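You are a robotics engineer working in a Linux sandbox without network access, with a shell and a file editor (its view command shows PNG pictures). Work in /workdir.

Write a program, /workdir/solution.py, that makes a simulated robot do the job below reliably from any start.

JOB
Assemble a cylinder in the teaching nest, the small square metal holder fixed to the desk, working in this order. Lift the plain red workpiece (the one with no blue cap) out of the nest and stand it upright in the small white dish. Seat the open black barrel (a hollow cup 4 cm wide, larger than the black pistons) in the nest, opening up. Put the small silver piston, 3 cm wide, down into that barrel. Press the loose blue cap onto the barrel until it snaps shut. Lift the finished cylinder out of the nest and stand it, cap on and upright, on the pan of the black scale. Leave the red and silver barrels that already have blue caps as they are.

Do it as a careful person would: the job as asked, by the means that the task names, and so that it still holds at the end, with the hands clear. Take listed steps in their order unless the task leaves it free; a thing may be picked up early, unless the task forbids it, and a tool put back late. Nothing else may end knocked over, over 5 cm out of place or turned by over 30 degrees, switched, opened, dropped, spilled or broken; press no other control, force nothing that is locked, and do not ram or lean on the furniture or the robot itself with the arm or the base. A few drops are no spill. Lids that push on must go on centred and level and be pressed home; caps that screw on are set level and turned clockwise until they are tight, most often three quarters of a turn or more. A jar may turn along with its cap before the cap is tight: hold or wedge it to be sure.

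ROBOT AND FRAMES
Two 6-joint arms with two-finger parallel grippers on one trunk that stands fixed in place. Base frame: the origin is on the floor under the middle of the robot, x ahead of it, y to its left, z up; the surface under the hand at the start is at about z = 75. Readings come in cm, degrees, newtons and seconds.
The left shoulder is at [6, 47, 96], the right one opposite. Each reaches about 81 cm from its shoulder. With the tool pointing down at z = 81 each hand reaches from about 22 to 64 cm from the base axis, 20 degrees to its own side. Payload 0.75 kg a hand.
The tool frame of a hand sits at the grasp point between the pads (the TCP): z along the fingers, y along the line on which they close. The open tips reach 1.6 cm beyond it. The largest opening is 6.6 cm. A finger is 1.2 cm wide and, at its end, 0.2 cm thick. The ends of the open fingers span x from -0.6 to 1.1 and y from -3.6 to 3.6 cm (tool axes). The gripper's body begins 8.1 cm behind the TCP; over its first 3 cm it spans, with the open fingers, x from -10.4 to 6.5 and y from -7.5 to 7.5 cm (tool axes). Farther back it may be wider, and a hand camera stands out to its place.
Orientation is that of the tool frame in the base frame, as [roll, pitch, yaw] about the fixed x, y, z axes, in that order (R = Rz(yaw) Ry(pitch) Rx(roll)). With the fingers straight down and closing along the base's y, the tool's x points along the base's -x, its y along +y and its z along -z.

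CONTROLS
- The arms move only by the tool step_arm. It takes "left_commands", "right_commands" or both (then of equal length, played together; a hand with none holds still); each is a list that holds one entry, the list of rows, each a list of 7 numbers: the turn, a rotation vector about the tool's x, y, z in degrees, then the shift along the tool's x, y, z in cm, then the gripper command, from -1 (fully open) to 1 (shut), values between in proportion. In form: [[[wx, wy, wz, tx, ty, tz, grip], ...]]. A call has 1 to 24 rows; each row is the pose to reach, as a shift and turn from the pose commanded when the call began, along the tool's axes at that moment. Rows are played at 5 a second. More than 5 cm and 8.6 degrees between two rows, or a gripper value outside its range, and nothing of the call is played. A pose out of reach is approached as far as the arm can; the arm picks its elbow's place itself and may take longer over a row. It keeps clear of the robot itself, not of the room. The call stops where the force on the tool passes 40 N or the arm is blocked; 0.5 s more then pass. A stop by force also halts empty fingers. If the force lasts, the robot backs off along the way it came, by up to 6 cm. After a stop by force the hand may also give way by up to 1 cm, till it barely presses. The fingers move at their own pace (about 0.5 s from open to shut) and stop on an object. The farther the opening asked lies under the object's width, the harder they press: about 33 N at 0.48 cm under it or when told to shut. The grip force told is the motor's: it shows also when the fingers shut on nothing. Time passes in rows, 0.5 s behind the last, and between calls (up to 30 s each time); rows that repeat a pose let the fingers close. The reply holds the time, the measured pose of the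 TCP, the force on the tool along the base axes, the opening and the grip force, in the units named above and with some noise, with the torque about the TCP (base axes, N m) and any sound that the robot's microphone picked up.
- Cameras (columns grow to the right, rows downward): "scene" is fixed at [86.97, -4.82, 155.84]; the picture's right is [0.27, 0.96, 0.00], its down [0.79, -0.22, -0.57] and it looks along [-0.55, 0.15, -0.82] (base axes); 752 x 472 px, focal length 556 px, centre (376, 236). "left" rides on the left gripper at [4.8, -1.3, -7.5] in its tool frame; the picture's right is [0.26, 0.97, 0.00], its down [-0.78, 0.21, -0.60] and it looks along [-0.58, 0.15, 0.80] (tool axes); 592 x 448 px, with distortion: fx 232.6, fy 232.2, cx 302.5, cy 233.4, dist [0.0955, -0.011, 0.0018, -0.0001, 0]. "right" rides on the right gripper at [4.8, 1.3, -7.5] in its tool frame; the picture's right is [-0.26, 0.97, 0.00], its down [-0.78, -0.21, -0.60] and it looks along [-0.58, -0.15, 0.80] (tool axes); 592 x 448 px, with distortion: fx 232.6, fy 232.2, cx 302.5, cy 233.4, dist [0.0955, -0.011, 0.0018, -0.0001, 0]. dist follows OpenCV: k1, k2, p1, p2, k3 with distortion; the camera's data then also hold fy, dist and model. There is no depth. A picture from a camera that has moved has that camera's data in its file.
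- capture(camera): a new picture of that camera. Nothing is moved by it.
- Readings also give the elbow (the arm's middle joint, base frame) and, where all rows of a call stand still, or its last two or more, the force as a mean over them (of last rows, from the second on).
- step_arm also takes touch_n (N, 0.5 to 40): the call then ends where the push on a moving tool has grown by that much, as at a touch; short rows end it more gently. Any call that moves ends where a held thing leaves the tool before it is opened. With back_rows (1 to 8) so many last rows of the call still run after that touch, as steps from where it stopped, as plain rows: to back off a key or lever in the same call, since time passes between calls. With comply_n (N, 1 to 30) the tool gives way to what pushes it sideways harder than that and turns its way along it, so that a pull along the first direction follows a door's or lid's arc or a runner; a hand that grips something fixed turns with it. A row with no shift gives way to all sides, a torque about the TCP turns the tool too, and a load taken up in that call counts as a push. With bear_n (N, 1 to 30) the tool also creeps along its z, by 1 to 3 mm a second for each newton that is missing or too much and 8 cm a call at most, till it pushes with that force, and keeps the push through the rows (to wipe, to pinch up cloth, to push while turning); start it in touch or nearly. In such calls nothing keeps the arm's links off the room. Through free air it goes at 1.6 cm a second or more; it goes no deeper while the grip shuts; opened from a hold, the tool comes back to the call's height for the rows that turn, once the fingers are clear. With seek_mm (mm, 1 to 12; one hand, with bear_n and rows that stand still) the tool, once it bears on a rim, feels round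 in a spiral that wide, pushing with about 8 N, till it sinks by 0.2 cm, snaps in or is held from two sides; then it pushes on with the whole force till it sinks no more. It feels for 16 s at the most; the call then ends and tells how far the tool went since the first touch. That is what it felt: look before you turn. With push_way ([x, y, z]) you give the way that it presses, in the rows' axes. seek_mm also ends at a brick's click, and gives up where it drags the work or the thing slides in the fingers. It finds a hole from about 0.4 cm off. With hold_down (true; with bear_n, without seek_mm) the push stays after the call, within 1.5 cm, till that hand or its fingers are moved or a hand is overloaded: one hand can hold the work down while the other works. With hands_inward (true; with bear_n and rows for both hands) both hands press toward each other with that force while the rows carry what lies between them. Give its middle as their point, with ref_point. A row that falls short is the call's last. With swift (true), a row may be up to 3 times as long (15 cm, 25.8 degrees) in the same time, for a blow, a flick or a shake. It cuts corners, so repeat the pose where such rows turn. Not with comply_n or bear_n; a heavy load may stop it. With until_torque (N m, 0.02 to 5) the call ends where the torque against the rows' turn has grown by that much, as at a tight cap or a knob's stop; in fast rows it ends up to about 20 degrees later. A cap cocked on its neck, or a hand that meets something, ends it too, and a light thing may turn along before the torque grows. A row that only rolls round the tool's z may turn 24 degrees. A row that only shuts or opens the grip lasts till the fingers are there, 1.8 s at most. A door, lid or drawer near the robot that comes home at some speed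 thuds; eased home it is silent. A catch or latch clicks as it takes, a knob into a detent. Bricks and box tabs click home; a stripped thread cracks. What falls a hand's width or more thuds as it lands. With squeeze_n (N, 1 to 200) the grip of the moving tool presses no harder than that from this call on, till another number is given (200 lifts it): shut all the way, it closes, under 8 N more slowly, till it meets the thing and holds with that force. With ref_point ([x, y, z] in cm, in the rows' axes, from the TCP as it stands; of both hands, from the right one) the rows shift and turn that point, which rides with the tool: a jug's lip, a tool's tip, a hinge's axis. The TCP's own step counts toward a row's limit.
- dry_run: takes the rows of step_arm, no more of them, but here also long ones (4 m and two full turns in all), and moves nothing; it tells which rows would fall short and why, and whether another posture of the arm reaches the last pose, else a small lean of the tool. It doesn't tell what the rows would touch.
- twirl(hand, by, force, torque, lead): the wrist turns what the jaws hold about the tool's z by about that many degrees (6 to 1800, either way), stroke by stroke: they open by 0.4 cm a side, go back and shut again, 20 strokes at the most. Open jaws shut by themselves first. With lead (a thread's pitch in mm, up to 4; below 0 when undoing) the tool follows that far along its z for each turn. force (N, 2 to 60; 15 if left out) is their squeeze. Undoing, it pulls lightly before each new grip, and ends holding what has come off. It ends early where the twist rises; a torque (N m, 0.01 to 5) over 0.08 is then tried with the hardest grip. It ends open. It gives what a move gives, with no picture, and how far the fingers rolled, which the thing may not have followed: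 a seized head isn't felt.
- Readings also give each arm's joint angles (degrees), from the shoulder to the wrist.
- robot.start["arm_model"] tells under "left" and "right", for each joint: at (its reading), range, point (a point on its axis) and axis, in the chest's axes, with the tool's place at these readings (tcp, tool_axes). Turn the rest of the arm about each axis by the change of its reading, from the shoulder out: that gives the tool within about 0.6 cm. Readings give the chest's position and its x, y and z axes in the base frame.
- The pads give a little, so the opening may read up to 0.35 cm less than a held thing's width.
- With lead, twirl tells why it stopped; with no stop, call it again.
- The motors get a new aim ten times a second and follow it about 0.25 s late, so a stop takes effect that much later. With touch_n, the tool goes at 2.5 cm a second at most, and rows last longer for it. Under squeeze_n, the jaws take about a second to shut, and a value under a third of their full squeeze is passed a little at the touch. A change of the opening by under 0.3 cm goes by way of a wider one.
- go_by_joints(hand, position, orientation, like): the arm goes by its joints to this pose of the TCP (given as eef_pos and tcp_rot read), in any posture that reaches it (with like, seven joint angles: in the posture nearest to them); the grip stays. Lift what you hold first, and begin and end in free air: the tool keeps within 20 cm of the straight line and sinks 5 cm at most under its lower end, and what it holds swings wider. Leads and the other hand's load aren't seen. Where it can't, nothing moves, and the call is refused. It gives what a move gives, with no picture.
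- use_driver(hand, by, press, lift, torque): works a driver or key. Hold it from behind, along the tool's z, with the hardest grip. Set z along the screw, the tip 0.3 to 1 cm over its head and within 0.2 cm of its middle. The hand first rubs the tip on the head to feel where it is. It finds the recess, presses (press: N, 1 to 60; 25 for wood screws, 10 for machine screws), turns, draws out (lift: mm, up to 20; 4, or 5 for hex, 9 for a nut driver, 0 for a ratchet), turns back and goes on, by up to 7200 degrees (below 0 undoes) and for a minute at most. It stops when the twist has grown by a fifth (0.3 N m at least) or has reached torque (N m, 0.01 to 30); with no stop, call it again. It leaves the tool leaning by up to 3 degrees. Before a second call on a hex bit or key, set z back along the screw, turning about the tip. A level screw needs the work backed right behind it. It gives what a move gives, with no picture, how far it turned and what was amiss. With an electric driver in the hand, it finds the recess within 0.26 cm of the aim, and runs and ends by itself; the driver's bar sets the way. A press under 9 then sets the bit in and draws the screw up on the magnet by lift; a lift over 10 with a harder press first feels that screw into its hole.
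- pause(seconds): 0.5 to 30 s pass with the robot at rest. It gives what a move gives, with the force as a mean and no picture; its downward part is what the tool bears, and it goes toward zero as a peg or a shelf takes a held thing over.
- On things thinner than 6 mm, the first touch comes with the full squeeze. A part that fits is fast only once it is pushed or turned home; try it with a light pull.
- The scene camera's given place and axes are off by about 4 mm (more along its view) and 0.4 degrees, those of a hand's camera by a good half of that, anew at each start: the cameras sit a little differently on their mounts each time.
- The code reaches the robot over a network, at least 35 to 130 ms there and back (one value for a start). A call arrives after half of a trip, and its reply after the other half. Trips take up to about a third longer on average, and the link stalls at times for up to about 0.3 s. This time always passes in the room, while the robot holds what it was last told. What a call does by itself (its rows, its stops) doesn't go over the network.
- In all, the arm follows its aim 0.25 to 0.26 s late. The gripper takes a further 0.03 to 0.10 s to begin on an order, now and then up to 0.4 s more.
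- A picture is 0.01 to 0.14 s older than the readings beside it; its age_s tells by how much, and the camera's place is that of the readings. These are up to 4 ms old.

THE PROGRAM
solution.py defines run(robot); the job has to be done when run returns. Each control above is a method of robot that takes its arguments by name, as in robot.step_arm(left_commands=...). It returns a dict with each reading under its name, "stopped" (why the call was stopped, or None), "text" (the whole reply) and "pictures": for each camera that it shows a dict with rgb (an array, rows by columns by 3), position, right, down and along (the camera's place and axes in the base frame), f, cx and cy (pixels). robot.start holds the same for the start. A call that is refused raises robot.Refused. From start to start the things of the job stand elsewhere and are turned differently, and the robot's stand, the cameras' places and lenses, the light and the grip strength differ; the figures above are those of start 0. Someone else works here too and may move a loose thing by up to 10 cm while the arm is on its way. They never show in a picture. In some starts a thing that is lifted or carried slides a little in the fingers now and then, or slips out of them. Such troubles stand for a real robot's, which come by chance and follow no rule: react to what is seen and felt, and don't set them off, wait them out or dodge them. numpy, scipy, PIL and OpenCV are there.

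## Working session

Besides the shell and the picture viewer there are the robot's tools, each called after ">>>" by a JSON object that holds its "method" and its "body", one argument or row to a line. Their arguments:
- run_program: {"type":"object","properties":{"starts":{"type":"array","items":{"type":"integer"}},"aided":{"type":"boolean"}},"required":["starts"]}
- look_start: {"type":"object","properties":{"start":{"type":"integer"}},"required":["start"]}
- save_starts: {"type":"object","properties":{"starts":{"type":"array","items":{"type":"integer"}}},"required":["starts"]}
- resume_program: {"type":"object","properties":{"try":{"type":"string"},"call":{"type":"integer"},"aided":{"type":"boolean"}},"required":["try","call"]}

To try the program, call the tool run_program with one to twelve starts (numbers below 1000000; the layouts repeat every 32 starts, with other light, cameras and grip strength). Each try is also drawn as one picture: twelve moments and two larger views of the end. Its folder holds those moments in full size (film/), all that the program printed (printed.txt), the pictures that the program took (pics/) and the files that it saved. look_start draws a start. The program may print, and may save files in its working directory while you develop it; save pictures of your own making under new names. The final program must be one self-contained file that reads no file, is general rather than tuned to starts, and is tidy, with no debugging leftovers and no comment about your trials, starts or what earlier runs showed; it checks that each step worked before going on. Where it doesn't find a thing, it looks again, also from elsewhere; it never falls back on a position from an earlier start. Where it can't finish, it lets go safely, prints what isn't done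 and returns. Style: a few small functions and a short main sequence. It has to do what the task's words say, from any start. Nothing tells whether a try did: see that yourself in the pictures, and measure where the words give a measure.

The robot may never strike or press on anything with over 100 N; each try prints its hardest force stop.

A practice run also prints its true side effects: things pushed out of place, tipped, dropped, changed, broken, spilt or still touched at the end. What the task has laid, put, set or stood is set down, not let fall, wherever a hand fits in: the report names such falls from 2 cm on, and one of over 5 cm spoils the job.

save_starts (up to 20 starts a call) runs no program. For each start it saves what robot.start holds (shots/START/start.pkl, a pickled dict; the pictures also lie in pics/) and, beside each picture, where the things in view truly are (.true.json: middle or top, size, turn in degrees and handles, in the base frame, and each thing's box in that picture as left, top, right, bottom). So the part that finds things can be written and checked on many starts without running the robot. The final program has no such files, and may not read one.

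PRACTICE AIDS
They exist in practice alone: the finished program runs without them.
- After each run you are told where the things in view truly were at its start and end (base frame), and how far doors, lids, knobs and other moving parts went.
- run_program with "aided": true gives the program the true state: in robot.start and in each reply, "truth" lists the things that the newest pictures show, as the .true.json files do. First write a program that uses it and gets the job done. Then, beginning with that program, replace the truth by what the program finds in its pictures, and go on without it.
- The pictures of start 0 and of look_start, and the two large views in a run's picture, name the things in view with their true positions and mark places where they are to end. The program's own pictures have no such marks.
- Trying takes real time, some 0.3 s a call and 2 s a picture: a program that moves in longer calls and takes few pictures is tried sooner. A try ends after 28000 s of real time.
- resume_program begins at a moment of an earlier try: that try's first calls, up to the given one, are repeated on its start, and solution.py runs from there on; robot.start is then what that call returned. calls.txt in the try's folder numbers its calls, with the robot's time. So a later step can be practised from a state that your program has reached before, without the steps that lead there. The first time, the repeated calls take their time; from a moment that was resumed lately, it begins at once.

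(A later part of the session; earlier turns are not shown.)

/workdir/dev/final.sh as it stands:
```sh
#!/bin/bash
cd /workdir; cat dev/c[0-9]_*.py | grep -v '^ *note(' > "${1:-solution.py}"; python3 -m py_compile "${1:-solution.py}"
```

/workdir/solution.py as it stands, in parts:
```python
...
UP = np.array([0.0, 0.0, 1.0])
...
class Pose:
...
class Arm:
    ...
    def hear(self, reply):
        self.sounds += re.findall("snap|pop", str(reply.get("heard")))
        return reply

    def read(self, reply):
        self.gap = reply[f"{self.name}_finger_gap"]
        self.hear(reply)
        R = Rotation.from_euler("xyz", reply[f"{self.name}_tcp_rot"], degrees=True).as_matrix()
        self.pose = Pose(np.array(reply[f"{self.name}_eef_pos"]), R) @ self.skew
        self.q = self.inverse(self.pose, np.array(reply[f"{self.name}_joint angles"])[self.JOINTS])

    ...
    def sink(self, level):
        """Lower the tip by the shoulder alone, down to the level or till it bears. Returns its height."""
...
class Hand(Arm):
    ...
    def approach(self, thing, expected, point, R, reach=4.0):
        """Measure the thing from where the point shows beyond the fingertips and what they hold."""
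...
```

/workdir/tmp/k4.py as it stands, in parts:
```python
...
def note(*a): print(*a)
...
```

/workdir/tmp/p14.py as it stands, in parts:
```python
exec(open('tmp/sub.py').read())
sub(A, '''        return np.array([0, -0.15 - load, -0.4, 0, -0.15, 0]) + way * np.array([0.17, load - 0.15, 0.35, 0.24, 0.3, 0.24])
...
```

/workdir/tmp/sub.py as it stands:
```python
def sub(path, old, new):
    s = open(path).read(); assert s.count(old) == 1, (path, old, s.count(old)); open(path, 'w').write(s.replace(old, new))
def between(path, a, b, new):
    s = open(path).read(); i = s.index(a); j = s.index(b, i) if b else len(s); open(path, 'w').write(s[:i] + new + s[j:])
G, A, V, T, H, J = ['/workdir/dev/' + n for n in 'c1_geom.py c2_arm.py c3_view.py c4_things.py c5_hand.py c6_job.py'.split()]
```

```bash
cd /workdir && sed -n 840,1290p solution.py
```

```text
    def carrying(self, point, R, tilt=0):
        """The tool pose, with axes near R, in which the held part stands on the point, leaning forward by tilt."""
        R = swing(R @ self.held.axis, turn(tilt * R[:, 1]) @ UP) @ R
        return Pose(point - R @ self.held.p, R)

    def pick(self, part, expected, R):
        self.failures.append(grasp(part, expected.p, R))
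        pose = self.approach(part, expected, expected.p + part.pinch * UP, R)
        self.opening = part.width + 1.6
        for height, within in ((3.2, 0.5), (1.2, 0.3), (0, 0.2)):
            self.settle(grasp(part, pose.p + height * UP, R), within)
            pose = self.follow(part, pose)
        self.steer(pose.p + part.pinch * UP, 0.15)
        self.source = Pose(pose.p, self.pose.R)
        self.take(part, pose)
        self.failures.pop()
        if part is CYLINDER and not self.snapped:
            self.shut(pose @ BARREL.seat)
            self.release()
            raise Trouble("the cap had to be pressed on again")
        gripped = self.held.p
        self.move(self.pose + 3 * UP, pace=0.8)
        self.look()
        if np.linalg.norm(self.held.p - gripped) > 0.65:
            raise Trouble(f"the {part.name} has slid in the fingers")

    def take(self, part, pose):
        """Close the fingers on the part, which centres it between them."""
        aside = (self.pose.inv @ (pose.p + part.pinch * UP))[1]
        self.part, self.held, self.squeeze = part, self.pose.inv @ pose + [0, -aside, 0], part.squeeze
        self.grip(0)
        if not self.holding:
            self.release()
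            raise Trouble(f"the fingers have not closed on the {part.name}")

    def bring(self, base, expected, R):
        """Carry the held part to just over the base thing's seat. Returns the base thing's pose."""
        seat = expected @ base.seat
        pose = self.approach(base, expected, seat, self.carrying(seat, R, self.part.tilt).R)
        return pose if base is SCALE else self.sight(base, pose, R)

    def sight(self, base, pose, R):
        """Measure the base thing from just over its seat."""
        for height in (3.5, 2.2):
            self.settle(self.carrying(pose @ base.seat + height * UP, R, self.part.tilt), 0.4)
            pose = self.follow(base, pose)
        return pose

    def lower(self, pose):
        """Lower the held part toward the tool pose till it bears. Returns how high over the pose that is."""
        level = (pose @ self.tip)[2]
        self.settle(pose + 1.5 * self.slant, 0.15)
        height = self.sink(level - 2) - level
        return height

    def set_down(self, point, R):
        if self.lower(self.carrying(point, R)) > (1.3 if self.part is CYLINDER else 0.9):
            raise Trouble(f"the {self.part.name} does not go down")
        self.release()

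    def lay(self, point, R):
        """Lower the held part from the point to the desk, as far as the gripper's body allows, and let it settle."""
        pose = Pose(point - R @ self.held.p, R)
        self.travel(pose + 2 * UP)
        self.sink(point[2] + DESK + 0.8 - (pose @ BODY)[:, 2].min())
        self.release()

    def offers(self, rim, R):
        """Places at which to try the held part on the barrel, each after a new look."""
        for beyond, aside in ((0, 0), (0, 0), (-0.2, 0), (0.2, 0), (0, 0.2), (0, -0.2)):
            yield rim + beyond * ahead(R) + aside * R[:, 1]
            rim = self.sight(BARREL, Pose(rim - BARREL.seat), R) @ BARREL.seat
        raise Trouble(f"the {self.part.name} does not go into the barrel")

    def insert(self, rim, R):
        """Dip the tilted piston's far edge into the barrel, slide it against the wall and lower it."""
        forward = ahead(R)
        for aim in self.offers(rim, R):
            self.settle(self.carrying(aim - 0.45 * forward + UP, R, self.part.tilt), 0.2)
            self.steer(aim - 0.45 * forward + 0.35 * UP, 0.12)
            self.steer(aim + 0.25 * forward + 0.25 * UP, 0.15)
            height = self.sink(aim[2] - 1.1) - aim[2]
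            if height < -0.7:
                return self.release()

    def press_on(self, rim, R):
        """Slide the tilted cap over the barrel till it hooks in, and shut it."""
        forward = ahead(R)
        for aim in self.offers(rim, R):
            self.settle(self.carrying(aim - 0.7 * forward + 0.9 * self.slant, R, CAP.tilt), 0.15)
            self.sink(aim[2] - 1)
            for beyond in (-0.25, 0, 0.2):
                self.nudge((aim + beyond * forward - self.pose @ self.tip) * [1, 1, 0] - 0.05 * UP)
            if self.shut(aim):
                return self.release()

    def shut(self, rim):
        """Let the cap fall level on the barrel's rim, grip it anew and press. Returns whether it snapped."""
        self.part = None
        self.grip(CAP.width + 1.0)
        self.steer(rim + CAP.pinch * UP, 0.15)
        self.take(CAP, Pose(rim - 0.1 * UP))
        for force in (8, 16):
            if not self.snapped:
                self.press(force)
        return self.snapped

    def release(self):
        """Open the fingers a little and draw them up."""
        opening = self.part.width + min(1.2, 0.6 * self.part.width)
        self.part = None
        self.grip(opening)
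        self.move(self.pose + 3 * UP, pace=0.6)

    def inspect(self, part, foot, R):
        """Look from close by whether the part stands upright near the point foot. Returns its pose."""
        self.put_back()
        pose = self.approach(part, Pose(foot), foot + part.pinch * UP, R, 2.5)
        return pose

    def put_back(self):
        """Set what the hand still holds down where it was taken, and open the fingers clear of everything."""
        if self.part:
            self.move(self.pose + 2 * UP)
        if self.part and self.gap > 0.3:
            pose = self.source @ Pose(-self.held.p)
            self.travel(pose + 3 * UP)
            try:
                self.lower(pose)
            finally:
                self.release()
        self.part = None
        if self.pose.p[2] < 83:
            self.move(self.pose + (83.5 - self.pose.p[2]) * UP)
        self.opening = OPEN

    def park(self, stance=0):
        """Go out of the way, with open fingers. The first stance leaves the other arm the most room."""
        self.put_back()
        if np.linalg.norm(self.pose.p - self.stances[stance].p) > 2:
            self.travel(self.stances[stance])

    def hides(self, tool, eye, points):
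        """Which points the arm may hide from the point eye, with its tool in that pose."""
        limb = np.linspace(tool @ [0, 0, -20], [tool.p, self.shoulder + 28 * UP], 5).reshape(-1, 1, 3)
        return (np.linalg.norm(np.cross(limb - eye, unit(points - eye)), axis=2) < 8).any(0)


# ---------------------------------------------------------------- planning

def obstacles(view, middle, nest):
    """Points that fill what stands around the middle, judged by colour."""
    points, rgb, shown = plan_view(view, DESK + 1.3, middle, 14, 0.5)
    tops = 1.8 * shown * (colour_map(rgb, "silver") < 0.5)
    points, rgb, shown = plan_view(view, DESK + 3.3, middle, 14, 0.5)
    tops[shown * colour_map(rgb, "blue") > 0.5] = 3.3
    tops[points[..., 0] < PLATFORM[0] + 0.5] = PLATFORM[1] - DESK
    distance = np.linalg.norm((points - nest)[..., :2], axis=-1)
    tops[distance < 4.2], tops[distance < 2.6] = 5.0, 7.1
    return np.vstack([points[tops > z] + (z - 3.3) * UP for z in np.arange(0.3, 8.3, 0.5)])


def sweep(part):
    """Points (tool frame) that must be free for gripping the part: fingers, rails, camera and its line of sight."""
    space = grid(np.arange(-2.2, 2.5, 0.6), np.arange(-6.6, 6.7, 0.6), np.arange(1.5, -5, -0.8)).reshape(-1, 3)
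    camera = grid(np.arange(3.5, 6.6), np.arange(-3, 3.1), [-7.5, -9, -11]).reshape(-1, 3)
    rails = grid([-3.5, -0.5, 2.5], [-7.5, -6, 6, 7.5], [-8.1]).reshape(-1, 3)
    sight = [np.linspace([x, 0, z], PINCH, 14)[:-4] for x, z in ((4.8, -7.5), (4.0, -13))]
    return np.vstack([space[in_fingers(space, part.width + 1.6, 0.1)], camera, rails, *sight,
                      space[in_fingers(space, OPEN, 0.1)] + PINCH - SIGHT])


def strain(hand, tool, points, tree):
    """How hard a tool pose is for the arm, how near it brings the points to the obstacles, and how it has fared."""
    stretch = np.linalg.norm(tool @ [[0, 0, -20], [0, 0, -26]] + 3 * UP - hand.shoulder, axis=1).max()
    x, _, z = (tool @ BODY).T
    floor = np.where((x < PLATFORM[0] + 3) & (BODY[:, 0] < 0), PLATFORM[1], DESK)
    with suppress(Trouble):
        if 22 < stretch < 58.5 and np.all(z > floor + 1):
            q = hand.posture(tool)
            if (margin := min(*(q - hand.limits[0]), *(hand.limits[1] - q))) > 3:
                novelty = [np.linalg.norm([*(tool.p - old.p) / 2, *rotvec(tool.R @ old.R.T) / 25])
                           for old in hand.failures]
                excess = np.r_[1.3 - tree.query(tool @ points)[0], np.subtract(2, novelty),
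                               (stretch - 53.5) / 2, (32 - q[4]) / 7, 8 - margin]
                return np.sum(excess.clip(0) ** 2)
    return np.inf


def best_turn(hand, part, foot, around, lean):
    """The easiest way to turn the hand for gripping the part on the point foot: cost, tool axes."""
    way, points, tree = foot - hand.shoulder, sweep(part), cKDTree(around)
    turns = {aside: leaning(np.degrees(np.arctan2(way[1], way[0])) + aside, lean) for aside in range(-75, 76, 15)}
    liberty = 25 if part.tilt and not len(around) else 50       # the wrist gives way when it presses sideways
    return min(((strain(hand, grasp(part, foot, R), points, tree) + (aside / liberty) ** 2 + (lean / 30) ** 2, R)
                for aside, R in turns.items()), key=first)


def plan(hands, part, *stations):
    """The best hand for taking the part from one station (foot, obstacles) to the next, and its axes at each."""
    options = [(hand, [best_turn(hand, part, *station, lean - tilt) for station, tilt in zip(stations, (0, part.tilt))])
               for hand in hands for lean in range(4, 60, 6)]
    hand, turns = min(options, key=lambda option: sum(cost for cost, R in option[1]))
    if any(cost == np.inf for cost, R in turns):
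        raise Trouble(f"the {part.name} is out of reach")
    return hand, *[R for cost, R in turns]


def holds(hand, part, pose, around):
    """The ways to grip a fallen part: cost, tool axes."""
    points, tree = sweep(part), cKDTree(around)
    for heading, lean in grid(range(0, 360, 20), range(-46, 66, 5)).reshape(-1, 2):
        R = leaning(heading, lean)
        along = R[:, 1] @ pose.axis * pose.axis
        closing = along if part.endwise else R[:, 1] - along
        if np.linalg.norm(closing) > 0.89:
            R = swing(R[:, 1], closing) @ R
            cost = strain(hand, grasp(part, pose.p, R), points, tree)
            if cost < np.inf:
                yield cost + (lean / 60) ** 2 + (R[2, 1] / 0.15) ** 2, R


def most_upright(ways, axis):
    """Of these ways to hold a part with that axis (tool frame), the best for laying it down: cost, tool axes."""
    return min(((cost + max(20, angle(R @ axis, UP)) / 8, R) for cost, R in ways), key=first, default=(np.inf, None))


def plan_righting(hands, part, pose, around, view, nest):
    """The hand, grip and tool axes for taking the fallen part, and the spot and the ways for laying it down."""
    options = []
    for hand in hands:
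        spot = clearing(view, hand.shoulder) + 2 * UP
        ways = sorted(holds(hand, part, Pose(spot), obstacles(view, spot, nest)), key=first)[:200]
        options += [(cost + most_upright(ways, pose.axis @ R)[0], hand, grip, R, spot, ways)
                    for grip in part.grips for cost, R in holds(hand, grip, pose, around)]
    cost, *best = min(options, key=first, default=[np.inf])
    if cost == np.inf:
        raise Trouble(f"the {part.name} lies out of reach")
    return best


# ---------------------------------------------------------------- the job

def likelihood(view, thing, pose, score):
    """How a spotted thing ranks among others like it, and how sure it is that it is there."""
    def share(model, start):
        return fit(view, model.outline, start, [1, 1, 0.5], [2, 2, 5], (2.5, 1.5, 1.5))[1]

    own = share(thing, pose)
    if thing is CAP:        # the loose one, rather than one that sits on a barrel
        ray = view.pose.p - pose.p - 1.1 * UP
        return own - share(CYLINDER, pose + 2.2 * (ray / ray[2] - UP)), score ** 2 * own
    if thing is CYLINDER and pose.p[2] < DESK + 3:      # the black one, not the red or the silver one
        own *= blackness(view, pose)
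    return score ** 2 * own, score ** 2 * own


def has_piston(view, barrel):
    """Whether the light end of the piston's rod shows in the dark barrel."""
    rod, rim = (np.median(sample(view.rgb, view.project(barrel @ circle(radius, z)[:, :3])))
                for radius, z in ((0.15, 2.3), (1.78, 2.5)))
    return rod > 2 * rim


class Job:
    """The two hands and what is known about the desk."""

    def __init__(self, robot):
        sounds = []
        self.robot, self.hands = robot, [Hand(robot, "left", sounds), Hand(robot, "right", sounds)]
        self.nest = None        # middle of the nest's floor
        self.before = None      # the desk as it was when the step began
        self.tries = 0          # at that step, so far
        self.sites = {}         # what parts are put on: pose and obstacles, till a close look misses it there
        self.refuted = []       # things and places where a close look did not find them
        self.delivery = None    # the hand that last carried the part, the base thing's pose, the tool's axes there

    def clear_for(self, user=None):
        for hand in self.hands:
            if hand is not user:
                hand.park()

    def views(self):
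        """Fresh views of the desk: from the scene camera, then from the hands at several places."""
        eye = np.array(self.robot.start["pictures"]["scene"]["position"])
        desk = grid(np.arange(25, 70, 5), np.arange(-25, 25, 5), [DESK]).reshape(-1, 3)
        hidden = [sum(hand.hides(hand.stances[stance], eye, desk).mean() for hand in self.hands) for stance in (0, 1)]
        for stance in (0, 1) if hidden[0] < hidden[1] + 0.05 else (1, 0):
            for hand in sorted(self.hands, key=lambda hand: hand.pose.p[2]):     # the one that has worked goes first
                hand.park(stance)
            yield View(hand.hear(self.robot.capture(camera="scene"))["pictures"]["scene"])
        for inward, distance in ((50, 46), (20, 46), (55, 30), (20, 32)):
            for hand in self.hands:
                self.clear_for(hand)
                R = leaning(-inward * np.sign(hand.shoulder[1]), 5)
                hand.travel(Pose(hand.shoulder + distance * ahead(R), R))
                yield hand.look()

    def sightings(self, view, thing, areas):
        """Where the view shows the thing, in one of the areas (middle, reach) or else on the desk, best first."""
        for middle, reach in [*areas, (MIDDLE + 0.2 * UP, 40)]:
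            places = [(*likelihood(view, thing, pose, score), pose)
                      for score, pose in spot(view, thing, middle[2:], middle, reach, 6)
                      if not self.ruled_out(thing, pose)]
            yield from (pose for _, sure, pose in sorted(places, key=first, reverse=True) if sure > 0.22)

    def ruled_out(self, thing, pose):
        missed = any(other is thing and np.linalg.norm(point - pose.p) < 2 for other, point in self.refuted)
        return missed or self.stood_by(thing, pose)

    def stood_by(self, thing, pose):
        """Whether what seems to be the finished cylinder stood on the desk while that was still in the nest."""
        cap = np.vstack([circle(radius, DESK + 3.3)[:, :3] for radius in (1, 2)]) + pose.p * [1, 1, 0]
        blue = colour_map(sample(self.before.rgb, self.before.project(cap)), "blue")
        return thing is CYLINDER and pose.p[2] < DESK + 3 and blue.mean() > 0.15

    def beside(self, point):
        """The obstacles around a part that has fallen there."""
        around = obstacles(self.before, point, self.nest)
        return around[np.linalg.norm(around - point, axis=1) > 2.6]

    def strays(self, view, part):
        """Where the part has turned up since its step began. If it has toppled there, it is turned instead."""
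        model = FALLEN[part]
        points = sorted(changes(self.before, view, model.colour, self.nest),
                        key=lambda point: any(hand.hides(hand.pose, view.pose.p, point) for hand in self.hands))
        for point in points[:4]:
            if aim := self.attempt(plan, self.hands, model, (point + 2 * UP, self.beside(point))):
                hand, R = aim
                self.clear_for(hand)
                close, pose, share = hand.examine(model, point, R)
                foot = Pose(pose @ (model.bodies[:, 1].min() * UP))
                other = self.stood_by(part, pose) or angle(pose.axis, UP) < 20 and is_bystander(close, part, foot)
                if share > 0.5 and not other:
                    if angle(pose.axis, UP) > 10:
                        self.turn_up(model, pose, view)
                    yield foot

    def turn_up(self, model, pose, view):
        """Lay the fallen part down on an empty spot, as near to upright as one turn of a hand brings it."""
        hand, grip, R, spot, ways = plan_righting(self.hands, model, pose, self.beside(pose.p), view, self.nest)
        self.clear_for(hand)
        hand.pick(grip, pose, R)
        hand.lay(spot, most_upright(ways, hand.held.axis)[1])
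        raise Trouble(f"the {model.name} had toppled")

    def find(self, thing, *areas):
        """The thing's pose and the obstacles around it."""
        for count, view in enumerate(self.views()):
            self.before = self.before or view
            strays = self.strays(view, thing) if self.tries and count == 0 and thing in FALLEN else ()
            for pose in chain(strays, self.sightings(view, thing, areas)):
                if pose.p[2] > DESK + 3:
                    return pose, pose @ HIGH_WALL
                return pose, obstacles(view.cover(thing, pose) if isinstance(thing, Part) else view, pose.p, self.nest)
        self.refuted = []
        raise Trouble(f"the {thing.name} is not to be seen")

    def site(self, base):
        """The pose of what a part is put on, and the obstacles around it."""
        if self.nest is None:
            self.nest = self.find(WORKPIECE, (MIDDLE + NEST.seat[2] * UP, 40))[0].p
        if base in (NEST, BARREL):
            return Pose(self.nest - (base is NEST) * NEST.seat[2] * UP), NOTHING
        if base not in self.sites:
            self.sites[base] = self.find(base)
        return self.sites[base]

    def carry(self, part, base, place):
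        """One try at taking the part to the base thing."""
        site, around = self.site(base)
        areas = [(self.nest + 2.3 * (base is BARREL) * UP, 4)] + [(site @ base.seat, 10)] * (base is SCALE)
        source, near = self.find(part, *areas)
        hand, taking, giving = plan(self.hands, part, (source.p, near), (site @ base.seat, around))
        self.clear_for(hand)
        hand.pick(part, source, taking)
        self.delivery = hand, site, giving
        site = hand.bring(base, site, giving)
        self.delivery = hand, site, giving
        place(hand, site @ base.seat, giving)

    def confirm(self, part, base):
        """Raise Trouble unless the part is seen where its step puts it."""
        hand, site, R = self.delivery
        self.clear_for(hand)
        foot = site.p if base is BARREL else site @ base.seat
        pose = hand.inspect({PISTON: BARREL, CAP: CYLINDER}.get(part, part), foot, R)
        if part in (CAP, CYLINDER) and not hand.snapped:
            raise Trouble("the cap has not snapped shut")
        if part is PISTON and not has_piston(hand.look(), pose):
            raise Trouble("the piston is not in the barrel")
        if base is NEST:
            self.nest = pose.p * [1, 1, 0] + self.nest[2] * UP
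        if base is DISH:
            site, share = base.locate(hand.look().cover(part, pose), site, 4.0)
            if share < 0.8 * base.clarity:
                raise Missing(base, site)
        if base is SCALE:
            site = self.find(base)[0]
        if base is not BARREL and np.linalg.norm((pose.p - site @ base.seat)[:2]) > base.room:
            raise Trouble(f"the {part.name} does not stand on the {base.name}")

    def attempt(self, action, *arguments):
        """What the action gives, or True; False if it does not go through."""
        try:
            return action(*arguments) or True
        except (Trouble, self.robot.Refused) as trouble:
            print(f"Setback: {trouble}")
            if isinstance(trouble, Missing):
                self.sites.pop(trouble.thing, None)
                if action == self.carry:
                    self.refuted.append((trouble.thing, trouble.pose.p))
            for hand in self.hands:     # a stop resets the commands of both arms
                hand.command = None
            return False

    def put(self, part, base, place):
        """Take the part to the base thing till it is seen to be there. Returns whether it is."""
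        self.before = self.delivery = None
        for self.tries in range(TRIES):
            self.attempt(self.carry, part, base, place)
            if self.delivery and self.attempt(self.confirm, part, base):
                return True
            if sum(hand.knocks for hand in self.hands) > 2:
                break
        return False


STEPS = [("stand the red workpiece in the dish", WORKPIECE, DISH, Hand.set_down),
         ("seat the barrel in the nest", BARREL, NEST, Hand.set_down),
         ("put the piston into the barrel", PISTON, BARREL, Hand.insert),
         ("press the cap onto the barrel", CAP, BARREL, Hand.press_on),
         ("stand the cylinder on the scale", CYLINDER, SCALE, Hand.set_down)]


def run(robot):
    job = Job(robot)
    job.attempt(job.clear_for)
    for number, (task, *step) in enumerate(STEPS):
        if not job.put(*step):
            print("Not done:", "; ".join(task for task, *_ in STEPS[number:]))
            break
    else:
        print("The cylinder is assembled and stands on the scale.")
    job.attempt(job.clear_for)
```

```bash
cd /workdir && grep -n -B3 -A2 '^ *note(' dev/c[1-6]_*.py | cut -c1-170
```

```text
dev/c2_arm.py-134-        """Creep till the tip is that near the point."""
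dev/c2_arm.py-135-        for _ in range(7):
dev/c2_arm.py-136-            miss = point - self.pose @ self.tip
dev/c2_arm.py:137:            note("  steer", miss, "lead", self.aim - self.q)
dev/c2_arm.py-138-            if np.linalg.norm(miss) < within:
dev/c2_arm.py-139-                return
--
dev/c2_arm.py-168-        """Lower the tip by the shoulder alone, down to the level or till it bears. Returns its height."""
dev/c2_arm.py-169-        for _ in range(12):
dev/c2_arm.py-170-            drop = (self.pose @ self.tip)[2] - level
dev/c2_arm.py:171:            note("  sink", drop, "lead", self.aim - self.q)
dev/c2_arm.py-172-            if drop < 0.1 or self.aim[1] - self.q[1] > 0.2:
dev/c2_arm.py-173-                break
--
dev/c5_hand.py-69-        steps = np.clip(sample(light, pixels + outward) - sample(light, pixels - outward), -0.7, 0.7)
dev/c5_hand.py-70-        guess = Pose(shifts[np.argmax(np.abs(steps.mean(1))), 0])
dev/c5_hand.py-71-        fingers, share = fit(view, lambda eye: FINGERTIPS, guess, 0.5, 0.05, (3, 2, 1.5))
dev/c5_hand.py:72:        note(self.name, "calibrate", -fingers.p, share)
dev/c5_hand.py-73-        if share > max(0.6, self.calibrated):
dev/c5_hand.py-74-            self.eye, self.calibrated = self.mount + -fingers.p, share
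--
dev/c5_hand.py-87-        """Find the thing near where it is expected."""
dev/c5_hand.py-88-        view = self.look()
dev/c5_hand.py-89-        pose, share = thing.locate(view, expected, reach)
dev/c5_hand.py:90:        note(self.name, "measure", thing.name, pose.p, np.degrees(pose.axis[:2]), share)
dev/c5_hand.py-91-        tilt = min(angle(pose.axis, end * expected.axis) for end in (1, -1))
dev/c5_hand.py-92-        if share >= thing.clarity and tilt < thing.leeway and not is_bystander(view, thing, pose):
--
dev/c5_hand.py-117-    def follow(self, thing, last):
dev/c5_hand.py-118-        """Measure the thing again after a short move."""
dev/c5_hand.py-119-        pose, share = fit(self.look(), thing.outline, last, 0.5, 2.0)
dev/c5_hand.py:120:        note(self.name, "follow", thing.name, pose.p, np.degrees(pose.axis[:2]), share, "skew", rotvec(self.skew.R))
dev/c5_hand.py-121-        return self.level(thing, pose) if share > thing.clarity + 0.05 else self.measure(thing, last, 1.5)
dev/c5_hand.py-122-
--
dev/c5_hand.py-133-            other, best = max((fit(view, part.outline, guess, 0.5) for guess in guesses), key=lambda f: f[1])
dev/c5_hand.py-134-            if best > share + 0.08:
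dev/c5_hand.py-135-                pose, share = other, best
dev/c5_hand.py:136:        note(self.name, "held", (self.pose.inv @ pose).p, (self.pose.inv @ pose).axis, share, self.gap)
dev/c5_hand.py-137-        if share < 0.4:
dev/c5_hand.py-138-            raise Trouble(f"the {part.name} lies askew in the fingers")
--
dev/c5_hand.py-152-            self.settle(grasp(part, pose.p + height * UP, R), within)
dev/c5_hand.py-153-            pose = self.follow(part, pose)
dev/c5_hand.py-154-        self.steer(pose.p + part.pinch * UP, 0.15)
dev/c5_hand.py:155:        note("grasp", self.pose @ PINCH - pose @ (part.pinch * UP))
dev/c5_hand.py-156-        self.source = Pose(pose.p, self.pose.R)
dev/c5_hand.py-157-        self.take(part, pose)
--
dev/c5_hand.py-193-        level = (pose @ self.tip)[2]
dev/c5_hand.py-194-        self.settle(pose + 1.5 * self.slant, 0.15)
dev/c5_hand.py-195-        height = self.sink(level - 2) - level
dev/c5_hand.py:196:        note("set down", self.pose @ self.tip - pose @ self.tip)
dev/c5_hand.py-197-        return height
dev/c5_hand.py-198-
--
dev/c5_hand.py-206-        pose = Pose(point - R @ self.held.p, R)
dev/c5_hand.py-207-        self.travel(pose + 2 * UP)
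dev/c5_hand.py-208-        self.sink(point[2] + DESK + 0.8 - (pose @ BODY)[:, 2].min())
dev/c5_hand.py:209:        note("lay", self.pose @ self.tip - point, angle(self.pose.R @ self.held.axis, UP), (self.pose @ BODY)[:, 2].min())
dev/c5_hand.py-210-        self.release()
dev/c5_hand.py-211-
--
dev/c5_hand.py-224-            self.steer(aim - 0.45 * forward + 0.35 * UP, 0.12)
dev/c5_hand.py-225-            self.steer(aim + 0.25 * forward + 0.25 * UP, 0.15)
dev/c5_hand.py-226-            height = self.sink(aim[2] - 1.1) - aim[2]
dev/c5_hand.py:227:            note("insert", self.pose @ self.tip - aim)
dev/c5_hand.py-228-            if height < -0.7:
dev/c5_hand.py-229-                return self.release()
--
dev/c5_hand.py-236-            self.sink(aim[2] - 1)
dev/c5_hand.py-237-            for beyond in (-0.25, 0, 0.2):
dev/c5_hand.py-238-                self.nudge((aim + beyond * forward - self.pose @ self.tip) * [1, 1, 0] - 0.05 * UP)
dev/c5_hand.py:239:                note("slide", self.pose @ self.tip - aim, self.sounds)
dev/c5_hand.py-240-            if self.shut(aim):
dev/c5_hand.py-241-                return self.release()
--
dev/c5_hand.py-249-        for force in (8, 16):
dev/c5_hand.py-250-            if not self.snapped:
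dev/c5_hand.py-251-                self.press(force)
dev/c5_hand.py:252:                note("press", force, self.pose @ self.tip - rim, self.sounds)
dev/c5_hand.py-253-        return self.snapped
dev/c5_hand.py-254-
--
dev/c5_hand.py-263-        """Look from close by whether the part stands upright near the point foot. Returns its pose."""
dev/c5_hand.py-264-        self.put_back()
dev/c5_hand.py-265-        pose = self.approach(part, Pose(foot), foot + part.pinch * UP, R, 2.5)
dev/c5_hand.py:266:        note("inspect", part.name, pose.p - foot)
dev/c5_hand.py-267-        return pose
dev/c5_hand.py-268-
--
dev/c6_job.py-57-    hand, turns = min(options, key=lambda option: sum(cost for cost, R in option[1]))
dev/c6_job.py-58-    if any(cost == np.inf for cost, R in turns):
dev/c6_job.py-59-        raise Trouble(f"the {part.name} is out of reach")
dev/c6_job.py:60:    note("plan", part.name, hand.name, [(round(float(c), 1), round(angle(R[:, 2], -UP)), hand.posture(grasp(part, s[0], R)).round().tolist()) for (c, R),
dev/c6_job.py-61-    return hand, *[R for cost, R in turns]
dev/c6_job.py-62-
--
dev/c6_job.py-91-    cost, *best = min(options, key=first, default=[np.inf])
dev/c6_job.py-92-    if cost == np.inf:
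dev/c6_job.py-93-        raise Trouble(f"the {part.name} lies out of reach")
dev/c6_job.py:94:    note("righting", part.name, best[0].name, cost, "endwise", best[1].endwise, "residual", angle(most_upright(best[4], pose.axis @ best[2])[1] @ best[2]
dev/c6_job.py-95-    return best
dev/c6_job.py-96-
--
dev/c6_job.py-115-    """Whether the light end of the piston's rod shows in the dark barrel."""
dev/c6_job.py-116-    rod, rim = (np.median(sample(view.rgb, view.project(barrel @ circle(radius, z)[:, :3])))
dev/c6_job.py-117-                for radius, z in ((0.15, 2.3), (1.78, 2.5)))
dev/c6_job.py:118:    note("piston light", rod / rim)
dev/c6_job.py-119-    return rod > 2 * rim
dev/c6_job.py-120-
--
dev/c6_job.py-159-            places = [(*likelihood(view, thing, pose, score), pose)
dev/c6_job.py-160-                      for score, pose in spot(view, thing, middle[2:], middle, reach, 6)
dev/c6_job.py-161-                      if not self.ruled_out(thing, pose)]
dev/c6_job.py:162:            note("sight", thing.name, [(round(float(a), 2), round(float(b), 2), p.p.round(1).tolist()) for a, b, p in places if b > 0.15])
dev/c6_job.py-163-            yield from (pose for _, sure, pose in sorted(places, key=first, reverse=True) if sure > 0.22)
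dev/c6_job.py-164-
--
dev/c6_job.py-188-                self.clear_for(hand)
dev/c6_job.py-189-                close, pose, share = hand.examine(model, point, R)
dev/c6_job.py-190-                foot = Pose(pose @ (model.bodies[:, 1].min() * UP))
dev/c6_job.py:191:                note("stray", part.name, point, pose.p, angle(pose.axis, UP), share)
dev/c6_job.py-192-                other = self.stood_by(part, pose) or angle(pose.axis, UP) < 20 and is_bystander(close, part, foot)
dev/c6_job.py-193-                if share > 0.5 and not other:
--
dev/c6_job.py-252-            self.nest = pose.p * [1, 1, 0] + self.nest[2] * UP
dev/c6_job.py-253-        if base is DISH:
dev/c6_job.py-254-            site, share = base.locate(hand.look().cover(part, pose), site, 4.0)
dev/c6_job.py:255:            note("base", base.name, share, pose.p - site @ base.seat)
dev/c6_job.py-256-            if share < 0.8 * base.clarity:
dev/c6_job.py-257-                raise Missing(base, site)
dev/c6_job.py-258-        if base is SCALE:
dev/c6_job.py-259-            site = self.find(base)[0]
dev/c6_job.py:260:            note("base", base.name, pose.p - site @ base.seat)
dev/c6_job.py-261-        if base is not BARREL and np.linalg.norm((pose.p - site @ base.seat)[:2]) > base.room:
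dev/c6_job.py-262-            raise Trouble(f"the {part.name} does not stand on the {base.name}")
--
dev/c6_job.py-267-            return action(*arguments) or True
dev/c6_job.py-268-        except (Trouble, self.robot.Refused) as trouble:
dev/c6_job.py-269-            print(f"Setback: {trouble}")
dev/c6_job.py:270:            note("TROUBLE", trouble)
dev/c6_job.py-271-            if isinstance(trouble, Missing):
dev/c6_job.py-272-                self.sites.pop(trouble.thing, None)
```

```bash
cd /workdir && python3 - <<'EOF'
exec(open('tmp/sub.py').read())
sub(H,'''        height = self.sink(level - 2) - level
        note("set down", self.pose @ self.tip - pose @ self.tip)
        return height
''','''        return self.sink(level - 2) - level
''')
sub(H,'''        pose = self.approach(part, Pose(foot), foot + part.pinch * UP, R, 2.5)
        note("inspect", part.name, pose.p - foot)
        return pose
''','''        return self.approach(part, Pose(foot), foot + part.pinch * UP, R, 2.5)
''')
sub(A,'''        self.gap = reply[f"{self.name}_finger_gap"]
        self.hear(reply)
''','''        self.gap = self.hear(reply)[f"{self.name}_finger_gap"]
''')
EOF
mkdir -p dev/old/v036 && cp dev/c[1-6]_*.py dev/old/v036/ && dev/final.sh && python3 tmp/lint.py solution.py; wc -l solution.py; md5sum solution.py
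```

```text
long fit 25
long likeness 23
unused def run
unused var outline eye
unused var locate reach
unused var locate reach
1281 solution.py
593cda992e34f58aee847bc2e70f1f7a  solution.py
```

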